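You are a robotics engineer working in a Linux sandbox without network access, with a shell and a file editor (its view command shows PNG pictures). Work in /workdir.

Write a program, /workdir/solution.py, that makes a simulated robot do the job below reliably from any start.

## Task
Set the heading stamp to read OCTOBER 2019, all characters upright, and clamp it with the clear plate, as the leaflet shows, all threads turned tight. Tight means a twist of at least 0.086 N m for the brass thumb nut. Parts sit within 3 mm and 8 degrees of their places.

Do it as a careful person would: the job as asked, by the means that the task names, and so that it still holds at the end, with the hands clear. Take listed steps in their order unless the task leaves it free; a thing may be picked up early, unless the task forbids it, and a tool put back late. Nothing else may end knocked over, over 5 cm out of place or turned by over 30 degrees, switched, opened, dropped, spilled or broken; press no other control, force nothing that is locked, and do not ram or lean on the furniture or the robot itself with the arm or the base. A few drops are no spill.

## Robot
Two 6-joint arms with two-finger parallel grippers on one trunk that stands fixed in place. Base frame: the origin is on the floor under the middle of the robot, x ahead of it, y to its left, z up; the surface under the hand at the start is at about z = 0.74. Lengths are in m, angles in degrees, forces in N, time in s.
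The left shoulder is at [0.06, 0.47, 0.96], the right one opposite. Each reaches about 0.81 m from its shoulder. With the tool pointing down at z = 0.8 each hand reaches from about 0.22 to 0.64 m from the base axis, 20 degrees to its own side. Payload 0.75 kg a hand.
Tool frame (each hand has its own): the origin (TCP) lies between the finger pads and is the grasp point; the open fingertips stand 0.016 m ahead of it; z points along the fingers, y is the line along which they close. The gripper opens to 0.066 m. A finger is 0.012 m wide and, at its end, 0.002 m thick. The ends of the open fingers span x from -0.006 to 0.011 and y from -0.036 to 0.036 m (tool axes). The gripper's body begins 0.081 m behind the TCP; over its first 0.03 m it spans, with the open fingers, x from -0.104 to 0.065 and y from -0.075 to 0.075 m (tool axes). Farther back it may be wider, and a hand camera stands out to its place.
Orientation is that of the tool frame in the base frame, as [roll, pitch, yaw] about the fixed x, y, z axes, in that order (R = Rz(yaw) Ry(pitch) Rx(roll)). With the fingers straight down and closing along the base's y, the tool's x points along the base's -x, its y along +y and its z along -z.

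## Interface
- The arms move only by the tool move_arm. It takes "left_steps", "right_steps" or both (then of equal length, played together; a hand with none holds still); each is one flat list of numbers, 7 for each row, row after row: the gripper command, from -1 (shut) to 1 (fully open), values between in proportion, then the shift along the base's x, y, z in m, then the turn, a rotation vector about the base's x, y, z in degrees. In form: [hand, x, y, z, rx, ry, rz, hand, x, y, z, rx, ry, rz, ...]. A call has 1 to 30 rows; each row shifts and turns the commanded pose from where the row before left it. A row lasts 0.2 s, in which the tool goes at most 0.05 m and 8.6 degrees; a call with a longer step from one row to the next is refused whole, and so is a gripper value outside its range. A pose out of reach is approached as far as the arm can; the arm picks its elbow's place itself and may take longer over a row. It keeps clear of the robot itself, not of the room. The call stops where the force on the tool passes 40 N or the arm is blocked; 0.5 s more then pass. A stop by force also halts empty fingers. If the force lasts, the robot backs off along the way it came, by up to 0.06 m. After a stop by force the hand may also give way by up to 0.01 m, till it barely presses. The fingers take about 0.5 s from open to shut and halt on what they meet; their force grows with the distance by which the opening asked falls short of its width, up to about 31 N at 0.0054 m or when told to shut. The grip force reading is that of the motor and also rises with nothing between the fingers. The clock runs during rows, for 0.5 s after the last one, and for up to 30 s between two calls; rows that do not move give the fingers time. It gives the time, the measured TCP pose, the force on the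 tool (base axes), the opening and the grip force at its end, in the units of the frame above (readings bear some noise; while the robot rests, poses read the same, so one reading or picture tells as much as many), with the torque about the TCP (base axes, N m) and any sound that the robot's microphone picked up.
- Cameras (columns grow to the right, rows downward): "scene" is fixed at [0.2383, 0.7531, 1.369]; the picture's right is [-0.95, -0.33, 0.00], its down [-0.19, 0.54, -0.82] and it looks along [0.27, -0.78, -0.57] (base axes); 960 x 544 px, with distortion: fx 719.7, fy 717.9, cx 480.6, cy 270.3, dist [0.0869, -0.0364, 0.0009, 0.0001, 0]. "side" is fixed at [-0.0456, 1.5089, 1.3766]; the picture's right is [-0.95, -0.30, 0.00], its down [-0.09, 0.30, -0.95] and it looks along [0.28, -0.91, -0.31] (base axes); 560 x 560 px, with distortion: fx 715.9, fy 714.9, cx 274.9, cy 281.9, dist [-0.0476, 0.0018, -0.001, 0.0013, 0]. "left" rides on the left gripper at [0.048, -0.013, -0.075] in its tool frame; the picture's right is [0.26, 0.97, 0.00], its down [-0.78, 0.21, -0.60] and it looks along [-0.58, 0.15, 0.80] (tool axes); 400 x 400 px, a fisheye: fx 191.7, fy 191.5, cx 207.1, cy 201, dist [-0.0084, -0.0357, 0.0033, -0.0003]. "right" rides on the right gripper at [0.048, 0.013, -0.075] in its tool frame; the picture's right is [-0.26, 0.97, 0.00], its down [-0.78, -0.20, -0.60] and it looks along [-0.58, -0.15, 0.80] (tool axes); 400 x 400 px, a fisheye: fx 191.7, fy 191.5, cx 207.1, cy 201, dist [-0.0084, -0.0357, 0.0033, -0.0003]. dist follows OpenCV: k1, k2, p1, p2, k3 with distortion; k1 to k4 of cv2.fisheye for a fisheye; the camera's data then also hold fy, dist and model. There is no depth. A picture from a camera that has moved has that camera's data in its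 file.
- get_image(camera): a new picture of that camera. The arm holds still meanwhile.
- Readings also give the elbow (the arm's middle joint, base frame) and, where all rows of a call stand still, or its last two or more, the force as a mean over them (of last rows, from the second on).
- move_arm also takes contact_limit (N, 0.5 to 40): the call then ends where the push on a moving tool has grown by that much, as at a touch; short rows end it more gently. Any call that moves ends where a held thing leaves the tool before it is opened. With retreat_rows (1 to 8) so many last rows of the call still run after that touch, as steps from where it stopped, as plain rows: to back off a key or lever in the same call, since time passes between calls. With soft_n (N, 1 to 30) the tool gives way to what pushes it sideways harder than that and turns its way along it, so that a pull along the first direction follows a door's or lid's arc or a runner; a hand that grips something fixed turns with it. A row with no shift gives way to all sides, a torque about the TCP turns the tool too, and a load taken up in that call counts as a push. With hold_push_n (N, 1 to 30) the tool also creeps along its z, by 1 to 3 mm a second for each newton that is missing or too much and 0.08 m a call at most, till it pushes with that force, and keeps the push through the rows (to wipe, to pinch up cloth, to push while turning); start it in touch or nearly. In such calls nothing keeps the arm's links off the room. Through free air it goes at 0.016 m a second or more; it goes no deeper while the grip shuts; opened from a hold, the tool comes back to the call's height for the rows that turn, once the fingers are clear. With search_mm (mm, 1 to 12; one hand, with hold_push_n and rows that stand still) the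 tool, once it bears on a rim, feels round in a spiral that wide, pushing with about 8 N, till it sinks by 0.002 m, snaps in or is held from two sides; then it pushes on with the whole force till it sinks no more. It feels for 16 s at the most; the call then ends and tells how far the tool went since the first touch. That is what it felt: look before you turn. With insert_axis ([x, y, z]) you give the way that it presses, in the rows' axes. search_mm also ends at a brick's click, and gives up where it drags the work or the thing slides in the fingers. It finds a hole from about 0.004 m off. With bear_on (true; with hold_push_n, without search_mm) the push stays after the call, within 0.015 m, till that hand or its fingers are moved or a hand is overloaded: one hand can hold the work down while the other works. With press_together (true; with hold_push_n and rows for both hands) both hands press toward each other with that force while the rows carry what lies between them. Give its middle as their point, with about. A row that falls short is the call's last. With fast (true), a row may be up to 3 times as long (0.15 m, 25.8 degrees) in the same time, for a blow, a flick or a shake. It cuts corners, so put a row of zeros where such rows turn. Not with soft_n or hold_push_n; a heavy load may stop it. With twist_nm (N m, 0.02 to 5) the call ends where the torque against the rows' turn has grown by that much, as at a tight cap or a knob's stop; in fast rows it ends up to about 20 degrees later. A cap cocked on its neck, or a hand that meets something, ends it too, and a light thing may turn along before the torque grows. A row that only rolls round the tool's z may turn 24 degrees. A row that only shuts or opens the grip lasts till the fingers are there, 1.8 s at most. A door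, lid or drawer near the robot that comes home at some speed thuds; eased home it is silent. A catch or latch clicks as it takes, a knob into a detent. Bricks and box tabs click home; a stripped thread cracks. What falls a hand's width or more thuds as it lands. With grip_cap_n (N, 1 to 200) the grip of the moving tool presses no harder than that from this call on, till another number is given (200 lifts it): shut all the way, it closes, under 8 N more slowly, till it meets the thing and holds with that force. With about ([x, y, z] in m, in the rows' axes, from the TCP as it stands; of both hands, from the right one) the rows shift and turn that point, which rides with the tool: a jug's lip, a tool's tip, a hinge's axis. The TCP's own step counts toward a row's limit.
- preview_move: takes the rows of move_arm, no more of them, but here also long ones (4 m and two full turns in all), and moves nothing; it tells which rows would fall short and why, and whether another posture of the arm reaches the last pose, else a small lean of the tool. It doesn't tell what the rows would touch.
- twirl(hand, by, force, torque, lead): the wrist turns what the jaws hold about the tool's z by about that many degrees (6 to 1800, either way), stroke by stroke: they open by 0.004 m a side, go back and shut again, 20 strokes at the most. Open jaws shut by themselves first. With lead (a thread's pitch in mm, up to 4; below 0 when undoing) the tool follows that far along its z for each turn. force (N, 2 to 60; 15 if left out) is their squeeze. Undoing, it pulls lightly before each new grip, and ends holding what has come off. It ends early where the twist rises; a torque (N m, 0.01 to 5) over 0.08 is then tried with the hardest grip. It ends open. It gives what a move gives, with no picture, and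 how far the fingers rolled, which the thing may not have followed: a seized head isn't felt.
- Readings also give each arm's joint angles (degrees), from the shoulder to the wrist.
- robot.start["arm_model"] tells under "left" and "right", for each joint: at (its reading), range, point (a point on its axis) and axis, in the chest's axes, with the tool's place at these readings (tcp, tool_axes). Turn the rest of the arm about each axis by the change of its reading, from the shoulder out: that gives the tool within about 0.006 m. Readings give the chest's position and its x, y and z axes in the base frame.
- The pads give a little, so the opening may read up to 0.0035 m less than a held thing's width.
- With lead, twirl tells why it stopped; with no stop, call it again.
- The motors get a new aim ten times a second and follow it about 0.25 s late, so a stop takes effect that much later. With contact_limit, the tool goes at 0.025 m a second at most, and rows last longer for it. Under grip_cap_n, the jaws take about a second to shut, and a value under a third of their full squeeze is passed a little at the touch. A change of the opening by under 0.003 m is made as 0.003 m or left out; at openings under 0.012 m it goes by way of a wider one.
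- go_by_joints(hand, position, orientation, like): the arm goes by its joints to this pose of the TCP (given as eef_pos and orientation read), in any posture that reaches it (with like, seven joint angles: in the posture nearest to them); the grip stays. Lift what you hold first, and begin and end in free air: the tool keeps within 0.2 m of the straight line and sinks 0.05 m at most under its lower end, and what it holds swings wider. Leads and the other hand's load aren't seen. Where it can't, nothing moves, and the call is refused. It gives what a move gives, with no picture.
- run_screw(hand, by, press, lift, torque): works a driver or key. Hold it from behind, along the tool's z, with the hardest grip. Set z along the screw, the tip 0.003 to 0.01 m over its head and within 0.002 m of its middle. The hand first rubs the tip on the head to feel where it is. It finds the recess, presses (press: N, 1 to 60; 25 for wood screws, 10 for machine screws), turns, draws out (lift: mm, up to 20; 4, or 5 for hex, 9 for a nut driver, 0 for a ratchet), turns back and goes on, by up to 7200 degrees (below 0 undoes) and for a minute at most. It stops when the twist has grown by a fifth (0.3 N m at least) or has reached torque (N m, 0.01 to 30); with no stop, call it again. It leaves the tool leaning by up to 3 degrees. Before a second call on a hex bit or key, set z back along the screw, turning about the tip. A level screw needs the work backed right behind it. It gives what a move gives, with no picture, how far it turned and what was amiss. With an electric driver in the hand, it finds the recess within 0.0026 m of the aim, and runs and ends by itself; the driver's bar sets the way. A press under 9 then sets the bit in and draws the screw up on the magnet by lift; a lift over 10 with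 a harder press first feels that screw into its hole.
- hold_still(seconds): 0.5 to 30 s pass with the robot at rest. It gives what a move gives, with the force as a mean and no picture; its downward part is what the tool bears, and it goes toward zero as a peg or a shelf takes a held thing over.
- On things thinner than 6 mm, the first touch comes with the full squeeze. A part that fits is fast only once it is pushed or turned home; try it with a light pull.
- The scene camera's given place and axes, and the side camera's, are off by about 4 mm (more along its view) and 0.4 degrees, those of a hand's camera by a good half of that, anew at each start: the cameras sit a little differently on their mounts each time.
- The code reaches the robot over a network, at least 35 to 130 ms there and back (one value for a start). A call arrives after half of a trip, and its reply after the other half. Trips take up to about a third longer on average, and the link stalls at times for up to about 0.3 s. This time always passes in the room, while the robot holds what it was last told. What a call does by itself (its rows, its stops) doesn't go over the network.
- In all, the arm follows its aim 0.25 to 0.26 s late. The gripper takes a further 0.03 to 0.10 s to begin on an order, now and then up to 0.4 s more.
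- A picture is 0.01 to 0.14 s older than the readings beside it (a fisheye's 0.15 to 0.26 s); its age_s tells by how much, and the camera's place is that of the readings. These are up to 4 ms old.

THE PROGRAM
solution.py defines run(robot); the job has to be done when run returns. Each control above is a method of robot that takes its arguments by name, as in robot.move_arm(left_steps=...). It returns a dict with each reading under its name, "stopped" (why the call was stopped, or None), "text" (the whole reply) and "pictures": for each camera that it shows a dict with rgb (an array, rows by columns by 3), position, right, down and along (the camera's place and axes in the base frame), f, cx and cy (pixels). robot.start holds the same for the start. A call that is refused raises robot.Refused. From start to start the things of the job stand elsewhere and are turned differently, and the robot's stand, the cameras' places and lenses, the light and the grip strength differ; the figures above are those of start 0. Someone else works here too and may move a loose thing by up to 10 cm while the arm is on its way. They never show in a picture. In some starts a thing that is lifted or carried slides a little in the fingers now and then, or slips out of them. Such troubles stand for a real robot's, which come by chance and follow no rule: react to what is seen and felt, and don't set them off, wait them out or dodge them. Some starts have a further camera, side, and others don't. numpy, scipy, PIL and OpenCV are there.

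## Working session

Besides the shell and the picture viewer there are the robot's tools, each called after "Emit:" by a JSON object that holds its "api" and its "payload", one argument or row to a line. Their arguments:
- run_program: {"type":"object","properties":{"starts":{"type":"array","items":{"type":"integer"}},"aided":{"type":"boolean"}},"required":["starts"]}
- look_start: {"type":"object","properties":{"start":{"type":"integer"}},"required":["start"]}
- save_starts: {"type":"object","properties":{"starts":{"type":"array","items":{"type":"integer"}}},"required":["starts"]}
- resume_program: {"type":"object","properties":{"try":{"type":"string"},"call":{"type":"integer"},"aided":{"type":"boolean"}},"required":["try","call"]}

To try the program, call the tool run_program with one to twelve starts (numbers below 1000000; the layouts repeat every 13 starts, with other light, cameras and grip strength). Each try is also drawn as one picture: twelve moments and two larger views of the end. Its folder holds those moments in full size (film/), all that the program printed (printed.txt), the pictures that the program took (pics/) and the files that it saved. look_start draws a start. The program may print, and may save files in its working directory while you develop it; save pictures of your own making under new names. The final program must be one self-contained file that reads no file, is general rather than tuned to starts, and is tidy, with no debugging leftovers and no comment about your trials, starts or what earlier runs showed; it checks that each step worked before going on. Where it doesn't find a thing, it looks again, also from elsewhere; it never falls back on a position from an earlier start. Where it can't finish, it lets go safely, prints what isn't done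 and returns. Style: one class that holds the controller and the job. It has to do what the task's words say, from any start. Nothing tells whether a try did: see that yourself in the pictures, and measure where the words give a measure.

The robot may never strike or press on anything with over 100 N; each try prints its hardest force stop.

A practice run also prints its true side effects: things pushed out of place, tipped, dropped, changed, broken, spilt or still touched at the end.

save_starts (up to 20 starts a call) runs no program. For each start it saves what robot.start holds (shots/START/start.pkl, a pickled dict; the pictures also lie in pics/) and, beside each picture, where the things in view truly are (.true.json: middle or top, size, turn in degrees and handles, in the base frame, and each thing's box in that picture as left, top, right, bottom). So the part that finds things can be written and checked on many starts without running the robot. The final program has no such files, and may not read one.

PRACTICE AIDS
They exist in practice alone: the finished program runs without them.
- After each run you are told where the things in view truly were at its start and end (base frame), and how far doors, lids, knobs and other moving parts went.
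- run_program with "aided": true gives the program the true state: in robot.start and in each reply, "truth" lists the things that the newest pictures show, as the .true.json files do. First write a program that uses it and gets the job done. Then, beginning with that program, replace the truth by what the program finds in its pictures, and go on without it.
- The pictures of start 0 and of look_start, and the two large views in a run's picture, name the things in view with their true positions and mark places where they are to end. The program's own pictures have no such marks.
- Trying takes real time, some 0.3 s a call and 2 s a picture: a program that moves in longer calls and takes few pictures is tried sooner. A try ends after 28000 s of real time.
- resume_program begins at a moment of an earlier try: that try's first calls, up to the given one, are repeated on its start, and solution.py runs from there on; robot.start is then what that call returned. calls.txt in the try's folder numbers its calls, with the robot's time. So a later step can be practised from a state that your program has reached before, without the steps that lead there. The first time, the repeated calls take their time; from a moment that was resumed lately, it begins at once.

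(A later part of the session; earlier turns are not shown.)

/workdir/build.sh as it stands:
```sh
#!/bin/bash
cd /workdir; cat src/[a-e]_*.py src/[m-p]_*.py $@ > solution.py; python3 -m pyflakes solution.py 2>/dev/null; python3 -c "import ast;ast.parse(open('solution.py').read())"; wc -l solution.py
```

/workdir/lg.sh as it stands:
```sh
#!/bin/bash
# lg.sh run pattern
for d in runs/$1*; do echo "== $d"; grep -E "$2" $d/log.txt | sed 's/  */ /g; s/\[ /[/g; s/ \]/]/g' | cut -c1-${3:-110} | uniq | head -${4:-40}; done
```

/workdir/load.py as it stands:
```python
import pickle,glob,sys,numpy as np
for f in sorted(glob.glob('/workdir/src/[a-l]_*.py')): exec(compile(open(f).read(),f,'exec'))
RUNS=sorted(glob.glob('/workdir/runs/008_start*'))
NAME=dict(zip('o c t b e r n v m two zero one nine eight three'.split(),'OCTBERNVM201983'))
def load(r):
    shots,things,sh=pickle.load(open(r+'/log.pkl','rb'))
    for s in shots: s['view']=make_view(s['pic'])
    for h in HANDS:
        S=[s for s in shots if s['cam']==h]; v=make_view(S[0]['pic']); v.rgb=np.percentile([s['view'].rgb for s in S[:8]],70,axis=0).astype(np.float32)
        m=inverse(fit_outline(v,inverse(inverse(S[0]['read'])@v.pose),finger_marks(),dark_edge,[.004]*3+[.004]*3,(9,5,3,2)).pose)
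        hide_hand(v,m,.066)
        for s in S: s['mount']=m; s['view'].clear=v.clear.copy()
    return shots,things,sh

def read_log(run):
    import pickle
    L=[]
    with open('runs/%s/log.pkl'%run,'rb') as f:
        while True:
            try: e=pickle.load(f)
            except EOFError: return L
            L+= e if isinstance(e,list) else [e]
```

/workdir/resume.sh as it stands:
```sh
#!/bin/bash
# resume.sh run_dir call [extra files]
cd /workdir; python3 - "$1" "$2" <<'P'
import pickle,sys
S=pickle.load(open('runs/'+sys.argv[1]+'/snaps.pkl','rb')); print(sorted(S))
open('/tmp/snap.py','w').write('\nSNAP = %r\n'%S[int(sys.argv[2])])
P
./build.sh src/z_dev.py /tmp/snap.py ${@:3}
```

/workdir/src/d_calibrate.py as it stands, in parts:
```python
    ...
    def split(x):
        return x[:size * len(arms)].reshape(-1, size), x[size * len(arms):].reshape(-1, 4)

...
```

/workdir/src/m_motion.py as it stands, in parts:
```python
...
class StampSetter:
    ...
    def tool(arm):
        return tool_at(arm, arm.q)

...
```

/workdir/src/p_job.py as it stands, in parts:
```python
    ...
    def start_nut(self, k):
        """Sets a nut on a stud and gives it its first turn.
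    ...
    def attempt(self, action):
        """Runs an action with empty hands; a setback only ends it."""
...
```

Emit:
{"api": "run_program", "payload": {
  "starts": [313,314,316,317,320,321,324,325]
}}

```text
start 313: the program ran to its end; ended at 1544 s after 648 calls; force stops 0; side effects: none; picture: runs/058_start313/film.png
truly, at the start (base frame, m): stamp frame middle [0.519, -0.137, 0.765], turned 6.0 degrees; letter o peg middle [0.382, -0.176, 0.756], turned 18.0 degrees; letter c peg middle [0.418, -0.004, 0.756], turned -104.0 degrees; letter t peg middle [0.488, -0.065, 0.756], turned -84.0 degrees; letter o peg middle [0.622, 0.04, 0.756], turned -2.0 degrees; letter b peg middle [0.363, -0.111, 0.756], turned -149.0 degrees; letter e peg middle [0.653, -0.123, 0.756], turned 41.0 degrees; letter r peg middle [0.631, 0.088, 0.756], turned -130.0 degrees; figure two peg middle [0.603, -0.392, 0.756], turned -31.0 degrees; figure zero peg middle [0.323, -0.392, 0.756], turned 148.0 degrees; figure one peg middle [0.535, -0.343, 0.756], turned -141.0 degrees; figure nine peg middle [0.294, -0.343, 0.748], turned 19.0 degrees; clear clamp plate middle [0.314, 0.108, 0.753], turned 97.0 degrees; brass thumb nut middle [0.536, -0.265, 0.747], turned -47.0 degrees; brass thumb nut middle [0.556, -0.452, 0.747], turned -44.0 degrees; figure three peg middle [0.392, -0.336, 0.764], turned 166.0 degrees
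truly, at the end (base frame, m): stamp frame middle [0.486, -0.174, 0.765], turned -22.0 degrees; letter o peg middle [0.435, -0.136, 0.758], turned -21.0 degrees; letter c peg middle [0.454, -0.142, 0.758], turned -21.0 degrees; letter t peg middle [0.474, -0.15, 0.758], turned -22.0 degrees; letter o peg middle [0.493, -0.158, 0.758], turned -22.0 degrees; letter b peg middle [0.511, -0.165, 0.758], turned -21.0 degrees; letter e peg middle [0.531, -0.173, 0.758], turned -22.0 degrees; letter r peg middle [0.55, -0.18, 0.758], turned -21.0 degrees; figure two peg middle [0.45, -0.18, 0.758], turned -21.0 degrees; figure zero peg middle [0.469, -0.187, 0.758], turned -21.0 degrees; figure one peg middle [0.488, -0.195, 0.758], turned -21.0 degrees; figure nine peg middle [0.507, -0.202, 0.758], turned -21.0 degrees; clear clamp plate middle [0.485, -0.174, 0.788], turned 159.0 degrees; brass thumb nut middle [0.407, -0.143, 0.788], turned -19.0 degrees; brass thumb nut middle [0.565, -0.206, 0.788], turned 126.0 degrees; figure three peg middle [0.392, -0.336, 0.764], turned 166.0 degrees

start 314: the program ran to its end; ended at 1668 s after 645 calls; force stops 0; side effects: type letters was pushed out of place; picture: runs/058_start314/film.png
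truly, at the start (base frame, m): stamp frame middle [0.48, -0.02, 0.765], turned -90.0 degrees; letter o peg middle [0.63, 0.215, 0.756], turned -91.0 degrees; letter c peg middle [0.376, 0.037, 0.756], turned 179.0 degrees; letter t peg middle [0.369, -0.031, 0.756], turned -174.0 degrees; letter o peg middle [0.348, -0.085, 0.756], turned -102.0 degrees; letter b peg middle [0.643, 0.182, 0.756], turned 168.0 degrees; letter e peg middle [0.353, 0.09, 0.756], turned 36.0 degrees; letter r peg middle [0.559, 0.092, 0.756], turned -67.0 degrees; figure two peg middle [0.302, -0.047, 0.756], turned -175.0 degrees; figure zero peg middle [0.61, -0.241, 0.756], turned -33.0 degrees; figure one peg middle [0.561, -0.372, 0.756], turned -176.0 degrees; figure nine peg middle [0.553, -0.259, 0.756], turned 141.0 degrees; clear clamp plate middle [0.609, -0.046, 0.753], turned -69.0 degrees; brass thumb nut middle [0.365, -0.267, 0.747], turned -121.0 degrees; brass thumb nut middle [0.565, -0.181, 0.747], turned 94.0 degrees; letter m peg middle [0.478, 0.153, 0.764], turned -90.0 degrees
truly, at the end (base frame, m): stamp frame middle [0.477, 0.035, 0.765], turned -104.0 degrees; letter o peg middle [0.494, 0.032, 0.758], turned -104.0 degrees; letter c peg middle [0.505, 0.071, 0.758], turned -104.0 degrees; letter t peg middle [0.499, 0.051, 0.758], turned -104.0 degrees; letter o peg middle [0.509, 0.091, 0.758], turned -104.0 degrees; letter b peg middle [0.49, 0.011, 0.758], turned -104.0 degrees; letter e peg middle [0.485, -0.009, 0.758], turned -104.0 degrees; letter r peg middle [0.48, -0.029, 0.758], turned -104.0 degrees; figure two peg middle [0.467, 0.07, 0.758], turned -104.0 degrees; figure zero peg middle [0.463, 0.05, 0.758], turned -104.0 degrees;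 figure one peg middle [0.457, 0.03, 0.758], turned -104.0 degrees; figure nine peg middle [0.452, 0.01, 0.758], turned -104.0 degrees; clear clamp plate middle [0.394, 0.107, 0.753], turned -100.0 degrees; brass thumb nut middle [0.457, -0.047, 0.788], turned 42.0 degrees; brass thumb nut middle [0.497, 0.118, 0.788], turned 57.0 degrees; figure three peg middle [0.501, -0.277, 0.764], turned -180.0 degrees

start 316: the program ran to its end; ended at 1676 s after 696 calls; force stops 0; side effects: none; picture: runs/058_start316/film.png
truly, at the start (base frame, m): stamp frame middle [0.414, -0.106, 0.765], turned 51.0 degrees; letter o peg middle [0.397, 0.043, 0.756], turned 121.0 degrees; letter c peg middle [0.538, -0.048, 0.756], turned -67.0 degrees; letter t peg middle [0.554, 0.269, 0.756], turned 157.0 degrees; letter o peg middle [0.426, 0.2, 0.756], turned -175.0 degrees; letter b peg middle [0.65, 0.029, 0.756], turned 149.0 degrees; letter e peg middle [0.617, 0.071, 0.756], turned -4.0 degrees; letter r peg middle [0.559, -0.09, 0.756], turned -156.0 degrees; figure two peg middle [0.399, -0.393, 0.748], turned 78.0 degrees; figure zero peg middle [0.6, -0.381, 0.756], turned -56.0 degrees; figure one peg middle [0.388, -0.32, 0.756], turned -133.0 degrees; figure nine peg middle [0.467, -0.276, 0.756], turned 69.0 degrees; clear clamp plate middle [0.623, -0.146, 0.753], turned -95.0 degrees; brass thumb nut middle [0.542, -0.2, 0.747], turned 32.0 degrees; brass thumb nut middle [0.342, -0.279, 0.747], turned -73.0 degrees; figure eight peg middle [0.501, -0.339, 0.764], turned -92.0 degrees
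truly, at the end (base frame, m): stamp frame middle [0.395, -0.125, 0.765], turned 51.0 degrees; letter o peg middle [0.342, -0.162, 0.758], turned 51.0 degrees; letter c peg middle [0.355, -0.145, 0.758], turned 51.0 degrees; letter t peg middle [0.368, -0.129, 0.758], turned 51.0 degrees; letter o peg middle [0.381, -0.114, 0.758], turned 51.0 degrees; letter b peg middle [0.394, -0.098, 0.758], turned 51.0 degrees; letter e peg middle [0.407, -0.082, 0.758], turned 51.0 degrees; letter r peg middle [0.42, -0.067, 0.758], turned 51.0 degrees; figure two peg middle [0.39, -0.16, 0.758], turned 51.0 degrees; figure zero peg middle [0.402, -0.144, 0.758], turned 51.0 degrees; figure one peg middle [0.415, -0.128, 0.758], turned 49.0 degrees; figure nine peg middle [0.429, -0.112, 0.758], turned 51.0 degrees; clear clamp plate middle [0.395, -0.124, 0.788], turned 51.0 degrees; brass thumb nut middle [0.449, -0.059, 0.788], turned 87.0 degrees; brass thumb nut middle [0.341, -0.191, 0.788], turned -173.0 degrees; figure three peg middle [0.499, -0.423, 0.764], turned 178.0 degrees

start 317: the program ran to its end; ended at 1641 s after 625 calls; force stops 0; side effects: none; picture: runs/058_start317/film.png
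truly, at the start (base frame, m): stamp frame middle [0.482, -0.125, 0.765], turned -90.0 degrees; letter o peg middle [0.428, 0.092, 0.756], turned -137.0 degrees; letter c peg middle [0.695, 0.188, 0.756], turned -159.0 degrees; letter t peg middle [0.361, -0.311, 0.756], turned 146.0 degrees; letter o peg middle [0.647, -0.184, 0.756], turned -86.0 degrees; letter b peg middle [0.591, -0.106, 0.756], turned -72.0 degrees; letter e peg middle [0.431, 0.234, 0.756], turned -11.0 degrees; letter r peg middle [0.567, -0.044, 0.756], turned -81.0 degrees; figure two peg middle [0.613, -0.461, 0.756], turned 42.0 degrees; figure zero peg middle [0.665, -0.254, 0.756], turned -117.0 degrees; figure one peg middle [0.407, -0.443, 0.756], turned -44.0 degrees; figure nine peg middle [0.393, -0.407, 0.756], turned -176.0 degrees; clear clamp plate middle [0.358, -0.131, 0.753], turned -71.0 degrees; brass thumb nut middle [0.553, -0.155, 0.747], turned 150.0 degrees; brass thumb nut middle [0.623, -0.309, 0.747], turned 146.0 degrees; letter m peg middle [0.478, 0.053, 0.764], turned -90.0 degrees
truly, at the end (base frame, m): stamp frame middle [0.466, -0.14, 0.765], turned -80.0 degrees; letter o peg middle [0.484, -0.137, 0.758], turned -80.0 degrees; letter c peg middle [0.476, -0.096, 0.758], turned -80.0 degrees; letter t peg middle [0.48, -0.117, 0.758], turned -80.0 degrees; letter o peg middle [0.473, -0.076, 0.758], turned -80.0 degrees; letter b peg middle [0.487, -0.157, 0.758], turned -80.0 degrees; letter e peg middle [0.49, -0.177, 0.758], turned -80.0 degrees; letter r peg middle [0.495, -0.197, 0.758], turned -80.0 degrees; figure two peg middle [0.443, -0.112, 0.758], turned -80.0 degrees; figure zero peg middle [0.446, -0.132, 0.758], turned -80.0 degrees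; figure one peg middle [0.45, -0.153, 0.758], turned -80.0 degrees; figure nine peg middle [0.454, -0.173, 0.758], turned -80.0 degrees; clear clamp plate middle [0.466, -0.139, 0.788], turned -80.0 degrees; brass thumb nut middle [0.451, -0.056, 0.788], turned -167.0 degrees; brass thumb nut middle [0.481, -0.224, 0.788], turned 33.0 degrees; figure three peg middle [0.501, -0.377, 0.764], turned 180.0 degrees

start 320: the program ran to its end; ended at 1461 s after 569 calls; force stops 0; side effects: none; picture: runs/058_start320/film.png
truly, at the start (base frame, m): stamp frame middle [0.435, -0.097, 0.765], turned -8.0 degrees; letter o peg middle [0.473, 0.251, 0.756], turned -129.0 degrees; letter c peg middle [0.326, 0.133, 0.756], turned 6.0 degrees; letter t peg middle [0.513, 0.215, 0.756], turned 150.0 degrees; letter o peg middle [0.604, 0.13, 0.756], turned 35.0 degrees; letter b peg middle [0.426, 0.069, 0.756], turned -120.0 degrees; letter e peg middle [0.343, -0.009, 0.756], turned -155.0 degrees; letter r peg middle [0.653, -0.044, 0.756], turned -11.0 degrees; figure two peg middle [0.625, -0.284, 0.756], turned 86.0 degrees; figure zero peg middle [0.385, -0.341, 0.756], turned -146.0 degrees; figure one peg middle [0.642, -0.413, 0.756], turned -151.0 degrees; figure nine peg middle [0.491, -0.178, 0.756], turned -77.0 degrees; clear clamp plate middle [0.593, -0.153, 0.753], turned -90.0 degrees; brass thumb nut middle [0.458, -0.456, 0.747], turned -81.0 degrees; brass thumb nut middle [0.555, -0.356, 0.747], turned 171.0 degrees; letter m peg middle [0.478, 0.053, 0.764], turned -90.0 degrees
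truly, at the end (base frame, m): stamp frame middle [0.435, -0.098, 0.765], turned -10.0 degrees; letter o peg middle [0.438, -0.08, 0.758], turned -10.0 degrees; letter c peg middle [0.398, -0.073, 0.758], turned -10.0 degrees; letter t peg middle [0.418, -0.076, 0.758], turned -10.0 degrees; letter o peg middle [0.377, -0.069, 0.758], turned -10.0 degrees; letter b peg middle [0.458, -0.084, 0.758], turned -10.0 degrees; letter e peg middle [0.479, -0.086, 0.758], turned -10.0 degrees; letter r peg middle [0.499, -0.09, 0.758], turned -10.0 degrees; figure two peg middle [0.402, -0.11, 0.758], turned -10.0 degrees; figure zero peg middle [0.421, -0.113, 0.758], turned -10.0 degrees; figure one peg middle [0.442, -0.117, 0.758], turned -10.0 degrees; figure nine peg middle [0.462, -0.12, 0.758], turned -10.0 degrees; clear clamp plate middle [0.434, -0.097, 0.788], turned -10.0 degrees; brass thumb nut middle [0.519, -0.112, 0.788], turned 3.0 degrees; brass thumb nut middle [0.351, -0.083, 0.788], turned 107.0 degrees; figure three peg middle [0.501, -0.377, 0.764], turned 180.0 degrees

start 321: the program ran to its end; ended at 1610 s after 656 calls; force stops 0; side effects: none; picture: runs/058_start321/film.png
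truly, at the start (base frame, m): stamp frame middle [0.411, -0.089, 0.765], turned 11.0 degrees; letter o peg middle [0.394, 0.039, 0.756], turned 89.0 degrees; letter c peg middle [0.337, 0.159, 0.756], turned 40.0 degrees; letter t peg middle [0.325, 0.044, 0.756], turned 178.0 degrees; letter o peg middle [0.405, -0.012, 0.756], turned -82.0 degrees; letter b peg middle [0.627, 0.277, 0.756], turned -157.0 degrees; letter e peg middle [0.647, 0.182, 0.756], turned 91.0 degrees; letter r peg middle [0.7, 0.197, 0.756], turned -1.0 degrees; figure two peg middle [0.673, -0.284, 0.756], turned -74.0 degrees; figure zero peg middle [0.32, -0.249, 0.756], turned 82.0 degrees; figure one peg middle [0.478, 0.02, 0.756], turned -13.0 degrees; figure nine peg middle [0.347, -0.194, 0.756], turned -131.0 degrees; clear clamp plate middle [0.568, -0.055, 0.753], turned -86.0 degrees; brass thumb nut middle [0.63, -0.077, 0.747], turned 174.0 degrees; brass thumb nut middle [0.603, -0.301, 0.747], turned -164.0 degrees; figure three peg middle [0.501, -0.277, 0.764], turned 180.0 degrees
truly, at the end (base frame, m): stamp frame middle [0.401, -0.101, 0.765], turned 12.0 degrees; letter o peg middle [0.397, -0.083, 0.758], turned 12.0 degrees; letter c peg middle [0.357, -0.092, 0.758], turned 12.0 degrees; letter t peg middle [0.376, -0.087, 0.758], turned 12.0 degrees; letter o peg middle [0.336, -0.097, 0.758], turned 12.0 degrees; letter b peg middle [0.417, -0.08, 0.758], turned 12.0 degrees; letter e peg middle [0.437, -0.075, 0.758], turned 12.0 degrees; letter r peg middle [0.457, -0.071, 0.758], turned 12.0 degrees; figure two peg middle [0.375, -0.125, 0.758], turned 12.0 degrees; figure zero peg middle [0.395, -0.121, 0.758], turned 12.0 degrees; figure one peg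 middle [0.414, -0.117, 0.758], turned 12.0 degrees; figure nine peg middle [0.435, -0.113, 0.758], turned 12.0 degrees; clear clamp plate middle [0.401, -0.101, 0.788], turned -168.0 degrees; brass thumb nut middle [0.317, -0.119, 0.788], turned 26.0 degrees; brass thumb nut middle [0.484, -0.083, 0.788], turned -21.0 degrees; figure three peg middle [0.501, -0.277, 0.764], turned 180.0 degrees

start 324: the program ran to its end; ended at 1631 s after 614 calls; force stops 0; side effects: none; picture: runs/058_start324/film.png
truly, at the start (base frame, m): stamp frame middle [0.367, -0.054, 0.765], turned -117.0 degrees; letter o peg middle [0.514, 0.071, 0.748], turned 89.0 degrees; letter c peg middle [0.639, 0.017, 0.756], turned -132.0 degrees; letter t peg middle [0.639, -0.182, 0.756], turned -108.0 degrees; letter o peg middle [0.475, 0.052, 0.756], turned 44.0 degrees; letter b peg middle [0.308, 0.139, 0.756], turned -86.0 degrees; letter e peg middle [0.475, 0.351, 0.756], turned -89.0 degrees; letter r peg middle [0.268, 0.107, 0.756], turned -67.0 degrees; figure two peg middle [0.509, -0.129, 0.756], turned -180.0 degrees; figure zero peg middle [0.385, -0.344, 0.756], turned 43.0 degrees; figure one peg middle [0.394, -0.211, 0.756], turned 105.0 degrees; figure nine peg middle [0.298, -0.19, 0.756], turned -96.0 degrees; clear clamp plate middle [0.58, -0.015, 0.753], turned -88.0 degrees; brass thumb nut middle [0.56, -0.275, 0.747], turned -110.0 degrees; brass thumb nut middle [0.316, -0.268, 0.747], turned -146.0 degrees; figure three peg middle [0.501, -0.277, 0.764], turned 180.0 degrees
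truly, at the end (base frame, m): stamp frame middle [0.367, -0.052, 0.765], turned -117.0 degrees; letter o peg middle [0.383, -0.06, 0.758], turned -117.0 degrees; letter c peg middle [0.402, -0.025, 0.758], turned -117.0 degrees; letter t peg middle [0.392, -0.042, 0.758], turned -118.0 degrees; letter o peg middle [0.411, -0.006, 0.758], turned -117.0 degrees; letter b peg middle [0.374, -0.078, 0.758], turned -117.0 degrees; letter e peg middle [0.364, -0.097, 0.758], turned -117.0 degrees; letter r peg middle [0.355, -0.115, 0.758], turned -117.0 degrees; figure two peg middle [0.365, -0.017, 0.758], turned -116.0 degrees; figure zero peg middle [0.355, -0.035, 0.758], turned -117.0 degrees; figure one peg middle [0.346, -0.053, 0.758], turned -117.0 degrees; figure nine peg middle [0.337, -0.072, 0.758], turned -117.0 degrees; clear clamp plate middle [0.368, -0.052, 0.788], turned -117.0 degrees; brass thumb nut middle [0.328, -0.128, 0.788], turned -24.0 degrees; brass thumb nut middle [0.406, 0.023, 0.788], turned 82.0 degrees; figure three peg middle [0.501, -0.277, 0.764], turned 180.0 degrees

start 325: the program ran to its end; ended at 1783 s after 656 calls; force stops 0; side effects: none; picture: runs/058_start325/film.png
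truly, at the start (base frame, m): stamp frame middle [0.324, -0.175, 0.765], turned -116.0 degrees; letter o peg middle [0.549, 0.024, 0.756], turned -17.0 degrees; letter c peg middle [0.443, 0.036, 0.756], turned 69.0 degrees; letter t peg middle [0.538, 0.299, 0.756], turned -125.0 degrees; letter o peg middle [0.417, 0.164, 0.756], turned -120.0 degrees; letter b peg middle [0.38, 0.113, 0.756], turned -128.0 degrees; letter e peg middle [0.665, 0.231, 0.756], turned 143.0 degrees; letter r peg middle [0.681, 0.324, 0.756], turned -52.0 degrees; figure two peg middle [0.519, -0.029, 0.756], turned -91.0 degrees; figure zero peg middle [0.453, -0.058, 0.756], turned 158.0 degrees; figure one peg middle [0.372, -0.342, 0.756], turned 42.0 degrees; figure nine peg middle [0.61, -0.234, 0.756], turned 119.0 degrees; clear clamp plate middle [0.607, -0.063, 0.753], turned 92.0 degrees; brass thumb nut middle [0.5, -0.173, 0.747], turned -3.0 degrees; brass thumb nut middle [0.691, -0.215, 0.747], turned 139.0 degrees; figure eight peg middle [0.551, -0.243, 0.764], turned -90.0 degrees
truly, at the end (base frame, m): stamp frame middle [0.315, -0.174, 0.765], turned -121.0 degrees; letter o peg middle [0.362, -0.13, 0.758], turned -121.0 degrees; letter c peg middle [0.351, -0.148, 0.758], turned -121.0 degrees; letter t peg middle [0.341, -0.165, 0.758], turned -121.0 degrees; letter o peg middle [0.331, -0.183, 0.758], turned -121.0 degrees; letter b peg middle [0.32, -0.2, 0.758], turned -121.0 degrees; letter e peg middle [0.31, -0.218, 0.758], turned -121.0 degrees; letter r peg middle [0.3, -0.236, 0.758], turned -121.0 degrees; figure two peg middle [0.315, -0.138, 0.758], turned -120.0 degrees; figure zero peg middle [0.305, -0.156, 0.758], turned -120.0 degrees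; figure one peg middle [0.295, -0.173, 0.758], turned -121.0 degrees; figure nine peg middle [0.284, -0.191, 0.758], turned -121.0 degrees; clear clamp plate middle [0.316, -0.174, 0.788], turned -120.0 degrees; brass thumb nut middle [0.359, -0.101, 0.788], turned -135.0 degrees; brass thumb nut middle [0.272, -0.247, 0.788], turned -57.0 degrees; figure three peg middle [0.551, -0.327, 0.764], turned -180.0 degrees
```

```bash
cd /workdir; ./lg.sh 058 "Setback|Done|Not done|Traceback|peak" 120 14
```

```text
== runs/058_start313
[623] Setback: the fingers don't get down to their grip
[648] Done.
[648] peak MB 227 cpu 90
== runs/058_start314
[645] Done.
[645] peak MB 227 cpu 82
== runs/058_start316
[696] Done.
[696] peak MB 227 cpu 84
== runs/058_start317
[625] Done.
[625] peak MB 227 cpu 77
== runs/058_start320
[426] Setback: the nut isn't where it was
[569] Done.
[569] peak MB 227 cpu 74
== runs/058_start321
[376] Setback: the right arm has stopped: stopped in row 25 (right hand): the held thing left the tool; the commanded po
[386] Setback: things have moved around the plate
[395] Setback: things have moved around the plate
[656] Done.
[656] peak MB 227 cpu 98
== runs/058_start324
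[614] Done.
[614] peak MB 227 cpu 102
== runs/058_start325
[411] Setback: the right arm has stopped: stopped in row 6 (right hand): the held thing left the tool; the commanded pos
[656] Done.
[656] peak MB 227 cpu 128
```

```bash
cd /workdir; grep -v "sync" runs/058_start314/log.txt | awk -F'[][]' '$2>=350 && $2<470' | sed 's/  */ /g' | cut -c1-170 | head -90
```

```text
[350] descended [-1.4 -1.2 0.7]
[351] took right plate None width 0.0145 lean 35 room 0.013
[354] set down [0.36 0.04] [-0.8 -0.5 0.5]
[360] descended [-0.4 -0.5 -0.2]
[361] took right plate None width 0.0148 lean 16 room 0.03
[364] frame [-0.8 -1.2] 0.2
[364] frame [0.4 0.9] -0.29
[365] plate peck 17 [[83.4, 0.0, 46.6], [-86.6, -0.5, 46.9]] [-5.1, -5.3, 8.0]
[366] text move_arm ['the right tool went since the first touch: [-0.0001, 0.0007, -0.0053]']
[366] plate search [[82.6, 0.4, 41.5], [-87.4, -1.3, 41.1]] it sank and bears again, or is held from two sides; the commanded pose is now the measured one
[369] frame [-0.1 -1.1] 0.28
[369] frame [0.5 0.7] -0.36
[369] sits plate [ 1.9 -3.3] 0.52 1.0
[373] frame [-0.6 -0.4] 0.31
[373] frame [-0.1 -0. ] -0.32
[373] sits plate [ 2.6 -0.4] 0.34 1.0
[373] starting nut 1 919.0
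[375] frame [ 0.1 -0.4] 0.42
[379] descended [1.3 0.5 0.4]
[380] took right nut None width 0.0177 lean 5 room 0.02
[383] set down [0.4 0. ] [0.7 0.7 0.6]
[390] frame [-99. -4.2] -7.64
[391] descended [-1.7 1. 0.6]
[392] took left nut None width 0.018 lean 0 room 0.007
[396] frame [-0.1 0.1] -0.17
[397] nut peck [ 0.5 -0.2 -1.4] [-1.8, 0.5, 9.0]
[399] nut roll [ 0.3 -0.2 -2.6] [7.9, -6.2, -3.0] None
[401] drawing the frame nearer 999.4
[404] frame [-0.2 -0.5] -0.07
[405] descended [-1.3 -0.1 -1.1]
[406] slide left 0 [-0. -0.06 0. ] 0 0.018 0.617
[407] slid [ 0.019 -0.036 -0. ] [-14.1, 20.3, 5.0] 0.018 None
[407] frame [36.2 0.9] -1.09
[411] frame [1.7 6.2] -4.6
[411] running nut 1 down 1022.2
[416] sits nut [1.8 0.5] 0.55 1.0
[416] frame [1.8 0.5] 0.0
[417] descended [0.9 0.2 0.6]
[420] stroke 0 0.06 599 300 False 0.0174 [ 1.2 0.5 -5.4] [] 
[426] sits nut [-0.2 0.5] 0.56 1.0
[426] frame [-0.2 0.5] 0.0
[427] descended [-0.2 -0.2 0.6]
[430] stroke 0 0.06 899 300 False 0.018 [ 0.3 0.5 -5.9] [] 
[436] sits nut [ 0.4 -0.1] 0.5 0.99
[436] frame [ 0.4 -0.1] 0.0
[437] descended [-0.2 0.6 -0.6]
[440] stroke 0 0.06 1199 300 False 0.0177 [ -2.2 1.3 -10.4] [] 
[446] sits nut [-0.3 -1.4] 0.56 1.0
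[446] frame [-0.3 -1.4] 0.0
[447] descended [ 1. -0.6 -0.2]
[450] stroke 0 0.06 1498 300 False 0.0174 [ 1.7 0.3 -6.8] [] 
[456] sits nut [-0.1 0.8] 0.5 0.99
[456] frame [-0.1 0.8] 0.0
[457] descended [-0.5 0.5 -0.9]
[460] stroke 0 0.06 1798 300 False 0.018 [-0.6 0.7 -6.8] [] 
[466] sits nut [-0.1 -0.5] 0.47 0.99
[466] frame [-0.1 -0.5] 0.0
[467] descended [0.8 0.9 0.1]
```

View /workdir/runs/058_start314/film/11_1668s.png

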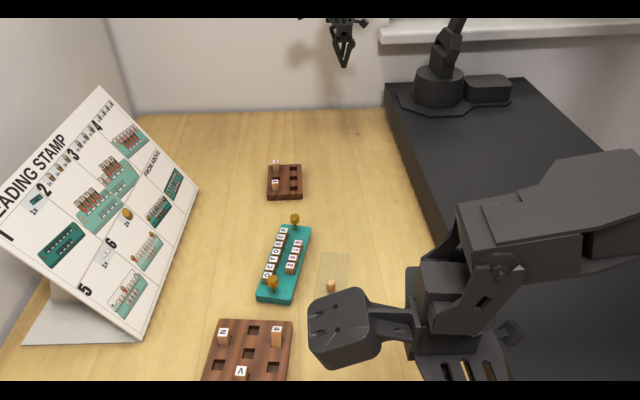

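```bash
cd /workdir; python3 - <<'P'
exec(open('load.py').read())
import builtins; builtins.Thing=Thing
print([(e['call'],e['hand']) for e in read_log('058_start314') if 355<e['call']<412])
P
python3 show.py 058_start314 364,369,373,375,378,390 1 "(0,0,400,400)"; sed -n 380,391p runs/058_start314/calls.txt | xargs; ls runs/058_start314/film | xargs
```

```text
[(359, 'right'), (364, 'right'), (369, 'right'), (373, 'right'), (375, 'right'), (378, 'right'), (390, 'left'), (396, 'left'), (404, 'left'), (411, 'left')]
380 936.7 s move_arm 381 940.3 s move_arm 382 942.5 s move_arm 383 945.3 s move_arm 384 946.2 s move_arm 385 948.4 s move_arm 386 952.0 s move_arm 387 958.8 s move_arm 388 962.6 s move_arm 389 965.1 s move_arm 390 965.2 s get_image 391 968.6 s move_arm
00_0s.png 01_34s.png 02_86s.png 03_164s.png 04_252s.png 05_364s.png 06_567s.png 07_798s.png 08_986s.png 09_1175s.png 10_1459s.png 11_1668s.png
```

View /workdir/view/a.png

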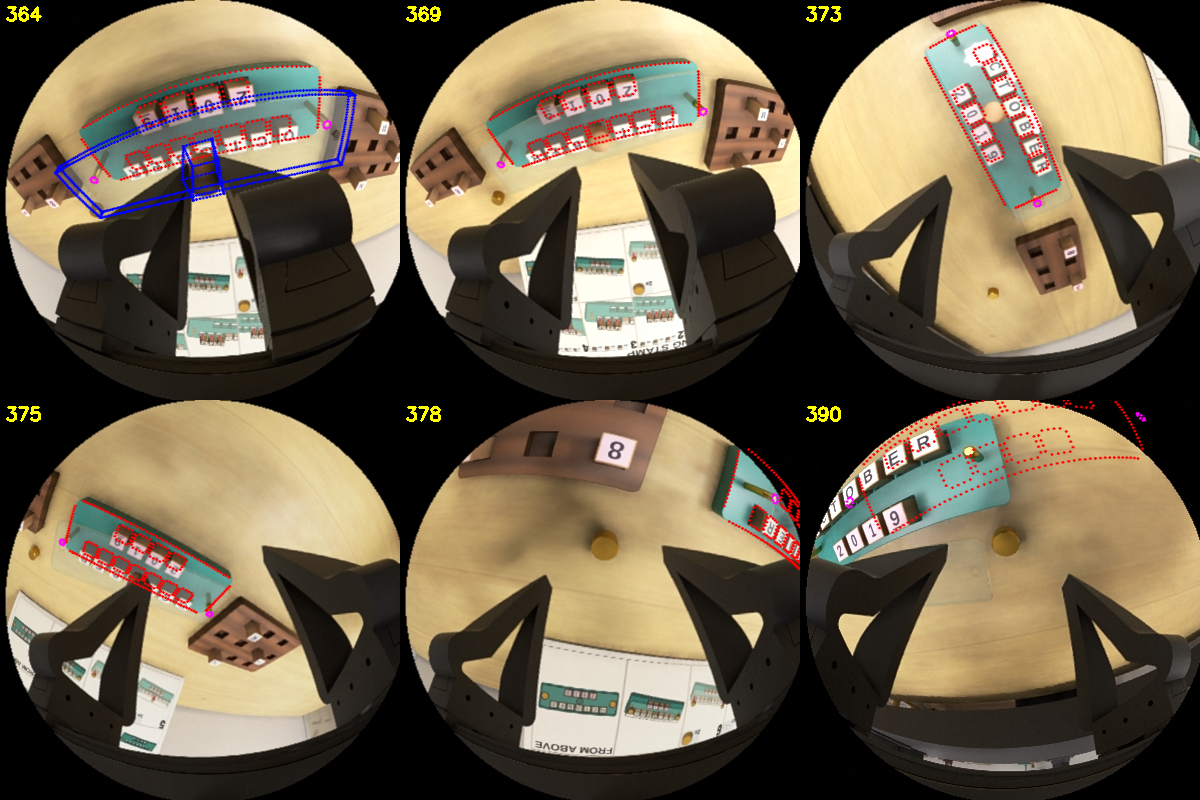

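```bash
cd /workdir; cat > src/x_watch.py <<'P'

def experiment(s):
    send = s.send
    def truth():
        T = s.robot.get_image(camera='scene').get('truth') or []
        return [(t['name'].split()[-1], t['centre'], t['yaw'], t['tilt']) for t in T if 'frame' in t['name'] or 'plate' in t['name']]
    def watched(arm, rows, **o):
        r = send(arm, rows, **o)
        print('W', arm.name, len(rows), np.round(s.tool(arm)[:3, 3], 3), truth()); return r
    s.send = watched
    print('W', truth())
    s.attempt(lambda: s.start_nut(0)); s.attempt(lambda: s.start_nut(0))
P
./resume.sh 058_start314 373 src/x_watch.py | tail -1
```

```text
2171 solution.py
```

Emit:
{"api": "resume_program", "payload": {
  "try": "058_start314",
  "call": 373,
  "aided": true
}}

```text
start 314: the program ran to its end; ended at 1000 s after 53 calls; force stops 0; side effects: type letters was pushed out of place; picture: runs/059_start314/film.png
truly, at the start (base frame, m): stamp frame middle [0.48, -0.02, 0.765], turned -90.0 degrees; letter o peg middle [0.63, 0.215, 0.756], turned -91.0 degrees; letter c peg middle [0.376, 0.037, 0.756], turned 179.0 degrees; letter t peg middle [0.369, -0.031, 0.756], turned -174.0 degrees; letter o peg middle [0.348, -0.085, 0.756], turned -102.0 degrees; letter b peg middle [0.643, 0.182, 0.756], turned 168.0 degrees; letter e peg middle [0.353, 0.09, 0.756], turned 36.0 degrees; letter r peg middle [0.559, 0.092, 0.756], turned -67.0 degrees; figure two peg middle [0.302, -0.047, 0.756], turned -175.0 degrees; figure zero peg middle [0.61, -0.241, 0.756], turned -33.0 degrees; figure one peg middle [0.561, -0.372, 0.756], turned -176.0 degrees; figure nine peg middle [0.553, -0.259, 0.756], turned 141.0 degrees; clear clamp plate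 middle [0.609, -0.046, 0.753], turned -69.0 degrees; brass thumb nut middle [0.365, -0.267, 0.747], turned -121.0 degrees; brass thumb nut middle [0.565, -0.181, 0.747], turned 94.0 degrees; letter m peg middle [0.478, 0.153, 0.764], turned -90.0 degrees
truly, at the end (base frame, m): stamp frame middle [0.466, 0.08, 0.765], turned -93.0 degrees; letter o peg middle [0.483, 0.079, 0.758], turned -93.0 degrees; letter c peg middle [0.487, 0.119, 0.758], turned -93.0 degrees; letter t peg middle [0.485, 0.1, 0.758], turned -93.0 degrees; letter o peg middle [0.487, 0.141, 0.758], turned -94.0 degrees; letter b peg middle [0.483, 0.059, 0.758], turned -93.0 degrees; letter e peg middle [0.482, 0.037, 0.758], turned -93.0 degrees; letter r peg middle [0.481, 0.018, 0.758], turned -93.0 degrees; figure two peg middle [0.45, 0.112, 0.758], turned -93.0 degrees; figure zero peg middle [0.449, 0.091, 0.758], turned -93.0 degrees; figure one peg middle [0.447, 0.07, 0.758], turned -94.0 degrees; figure nine peg middle [0.446, 0.05, 0.758], turned -94.0 degrees; clear clamp plate middle [0.395, 0.108, 0.753], turned -102.0 degrees; brass thumb nut middle [0.365, -0.267, 0.747], turned -121.0 degrees; brass thumb nut middle [0.471, 0.165, 0.793], turned 125.0 degrees; letter m peg middle [0.49, 0.218, 0.765], turned -97.0 degrees
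```

```bash
cd /workdir; ./lg.sh 059 "W |Trace|Error|Setback|took" 170 22
```

```text
== runs/059_start314
[374] W [('frame', [0.476, -0.019, 0.765], -86.0, 0), ('plate', [0.476, -0.017, 0.794], -85.0, 8)]
[376] W right 25 [0.406 0.01 0.859] [('frame', [0.476, -0.019, 0.765], -86.0, 0), ('plate', [0.476, -0.017, 0.794], -85.0, 8)]
[379] W right 9 [0.564 -0.178 0.819] [('frame', [0.476, -0.019, 0.765], -86.0, 0), ('plate', [0.476, -0.017, 0.794], -85.0, 8)]
[381] W right 10 [0.567 -0.177 0.799] [('frame', [0.476, -0.019, 0.765], -86.0, 0), ('plate', [0.476, -0.017, 0.794], -85.0, 8)]
[384] W right 12 [0.571 -0.175 0.759] [('frame', [0.476, -0.019, 0.765], -86.0, 0), ('plate', [0.476, -0.017, 0.794], -85.0, 8)]
[386] W right 1 [0.571 -0.175 0.759] [('frame', [0.476, -0.019, 0.765], -86.0, 0), ('plate', [0.476, -0.017, 0.794], -85.0, 8)]
[386] took right nut None width 0.0177 lean 5 room 0.02
[388] W right 15 [0.402 0.001 0.777] [('frame', [0.466, 0.08, 0.765], -93.0, 0), ('plate', [0.425, 0.096, 0.782], -116.0, 27)]
[390] W right 8 [0.403 0.002 0.766] [('frame', [0.466, 0.08, 0.765], -93.0, 0), ('plate', [0.397, 0.108, 0.753], -101.0, 0)]
[392] W right 11 [0.405 0.003 0.761] [('frame', [0.466, 0.08, 0.765], -93.0, 0), ('plate', [0.397, 0.108, 0.753], -101.0, 0)]
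[394] W right 1 [0.406 0.002 0.76] [('frame', [0.466, 0.08, 0.765], -93.0, 0), ('plate', [0.396, 0.113, 0.753], -101.0, 0)]
[396] W right 8 [0.403 -0. 0.791] [('frame', [0.466, 0.08, 0.765], -93.0, 0), ('plate', [0.396, 0.112, 0.753], -102.0, 0)]
[398] W right 16 [0.334 -0.446 0.99] [('frame', [0.466, 0.08, 0.765], -93.0, 0), ('plate', [0.396, 0.112, 0.753], -102.0, 0)]
[400] W left 30 [0.376 0.157 0.868] [('frame', [0.466, 0.08, 0.765], -93.0, 0), ('plate', [0.396, 0.112, 0.753], -102.0, 0)]
[402] W left 16 [0.401 0.007 0.809] [('frame', [0.466, 0.08, 0.765], -93.0, 0), ('plate', [0.396, 0.112, 0.753], -102.0, 0)]
[404] W left 10 [0.396 0.001 0.799] [('frame', [0.466, 0.08, 0.765], -93.0, 0), ('plate', [0.396, 0.112, 0.753], -102.0, 0)]
[407] W left 12 [0.399 0.002 0.76] [('frame', [0.466, 0.08, 0.765], -93.0, 0), ('plate', [0.396, 0.112, 0.753], -102.0, 0)]
[409] W left 1 [0.4 0.003 0.76] [('frame', [0.466, 0.08, 0.765], -93.0, 0), ('plate', [0.395, 0.108, 0.753], -102.0, 0)]
[409] took left nut None width 0.018 lean 0 room 0.008
[411] W left 30 [0.443 0.109 0.83] [('frame', [0.466, 0.08, 0.765], -93.0, 0), ('plate', [0.395, 0.108, 0.753], -102.0, 0)]
[413] W left 16 [0.468 0.17 0.839] [('frame', [0.466, 0.08, 0.765], -93.0, 0), ('plate', [0.395, 0.108, 0.753], -102.0, 0)]
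[415] W left 10 [0.471 0.171 0.823] [('frame', [0.466, 0.08, 0.765], -93.0, 0), ('plate', [0.395, 0.108, 0.753], -102.0, 0)]
```

```bash
cd /workdir; python3 - <<'P'
import glob,re
for f in sorted(glob.glob('runs/04[5-9]*/log.txt')+glob.glob('runs/05[0-8]*/log.txt')):
    out=[]
    for l in open(f):
        x=[float(t) for t in re.findall(r'-?\d+\.?\d*',l)][1:]
        if 'plate peck' in l: out.append('| L%d peck %.1f,%.1f y%.1f,%.1f z%.1f,%.1f F%.0f'%(x[0],abs(x[1])-85,abs(x[4])-85,x[2],x[5],x[3],x[6],x[9]))
        elif 'plate search' in l or 'plate seat' in l: out.append('%s %.1f,%.1f'%('SEARCH' if 'search' in l else 'seat',x[2],x[5]))
        elif 'sits plate' in l: out.append('see %.1f,%.1f s%.2f'%(x[0],x[1],x[2]))
    if out: print(f[5:-8].replace('_start','/'),' '.join(out)[:230])
P
```

```text
046/202 | L1 peck -1.0,1.0 y2.5,3.2 z47.6,48.2 F10 SEARCH 34.1,37.4 see -0.6,0.8 s0.46
046/203 | L12 peck -0.2,0.2 y-1.0,-0.5 z42.5,42.7 F4 seat 34.9,35.3 see 0.2,-0.5 s0.73
046/205 | L8 peck -0.2,0.2 y-0.8,-0.4 z40.2,40.4 F4 seat 35.0,35.2 see 0.4,-0.9 s0.73
046/209 | L1 peck 1.5,-1.5 y4.2,4.3 z51.4,51.0 F14 SEARCH 44.2,41.0 | L1 peck 0.6,-0.6 y3.6,3.2 z50.7,49.4 F16 SEARCH 49.8,48.0 | L1 peck 1.7,-1.8 y3.7,1.7 z49.0,48.5 F13 SEARCH 47.8,46.6 | L1 peck 1.1,-1.1 y0.9,2.1 z47.2,47.4 F12 SEARCH 
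046/210 | L17 peck 1.3,-1.3 y-1.5,-1.0 z41.6,42.1 F2 seat 35.1,34.7 see -1.3,-1.4 s0.57
046/223 | L16 peck -1.0,1.0 y-1.3,-0.8 z41.0,40.3 F3 seat 35.6,34.6 see 0.0,1.7 s0.50
052/10 | L8 peck 0.4,-0.4 y-0.3,-0.9 z40.6,41.3 F3 seat 34.0,34.9 see 0.0,1.0 s0.56
052/13 | L0 peck -1.0,1.0 y-0.7,-0.2 z43.1,42.8 F5 seat 36.0,35.1 see 0.8,-0.5 s0.50
052/3 | L1 peck -0.5,0.5 y-2.5,-2.7 z47.4,49.2 F14 SEARCH 34.3,36.6 see -0.2,0.5 s0.48
052/5 | L0 peck -0.1,0.1 y0.0,0.1 z41.8,42.6 F5 seat 34.7,35.2 see -0.4,0.4 s0.54
052/7 | L0 peck 0.5,-0.5 y0.1,-0.2 z40.2,40.2 F4 seat 34.8,35.1 see -0.3,0.1 s0.50
054/300 | L0 peck 0.0,0.0 y1.6,1.7 z47.1,47.2 F10 SEARCH 33.5,33.1 see -0.2,-0.8 s0.47
054/301 | L16 peck 1.5,-1.5 y-0.6,-0.1 z40.5,40.7 F4 seat 34.8,34.8 see -0.7,-1.8 s0.52
054/302 | L0 peck 0.1,-0.1 y-1.9,-1.8 z40.3,40.1 F4 seat 34.4,34.9 see -0.2,0.5 s0.49
054/305 | L0 peck -0.4,0.4 y-0.0,1.3 z40.8,41.4 F4 seat 35.8,36.1 see 0.4,-1.4 s0.53
054/306 | L0 peck -0.6,0.6 y0.8,1.0 z48.4,48.4 F14 SEARCH 35.0,35.0 see 0.5,0.0 s0.55
054/309 | L8 peck -0.7,0.7 y-1.3,-1.1 z39.9,39.9 F3 seat 34.6,34.7 see 0.4,0.9 s0.56
054/310 | L0 peck 0.4,-0.4 y0.6,-0.3 z43.1,43.1 F4 seat 35.3,35.7 see 0.1,-0.6 s0.59
058/313 | L0 peck 0.0,0.0 y-0.2,0.6 z40.2,40.3 F3 seat 33.4,33.0 see -0.2,-0.4 s0.59
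058/314 | L17 peck -1.6,1.6 y0.0,-0.5 z46.6,46.9 F8 SEARCH 41.5,41.1 see 1.9,-3.3 s0.52 see 2.6,-0.4 s0.34
058/316 | L0 peck 0.3,-0.3 y-0.1,1.2 z41.7,41.3 F4 seat 39.5,39.1 see -0.3,-0.7 s0.52
058/317 | L0 peck -0.5,0.5 y0.0,0.4 z42.0,42.0 F4 seat 35.0,35.4 see -0.2,0.9 s0.54
058/320 | L13 peck 0.0,0.0 y0.1,-0.5 z42.2,41.6 F4 seat 35.9,34.5 see 0.2,-0.1 s0.66
058/321 | L0 peck 0.2,-0.2 y0.5,-0.1 z42.1,42.1 F4 seat 34.6,34.6 see -0.3,-0.8 s0.70
058/324 | L0 peck -0.8,0.8 y0.2,-0.3 z39.9,41.0 F4 seat 34.2,35.3 see 0.7,0.5 s0.57
058/325 | L0 peck 0.9,-0.9 y-0.4,-0.4 z43.3,42.4 F5 seat 35.8,35.5 see 0.2,0.3 s0.51
```

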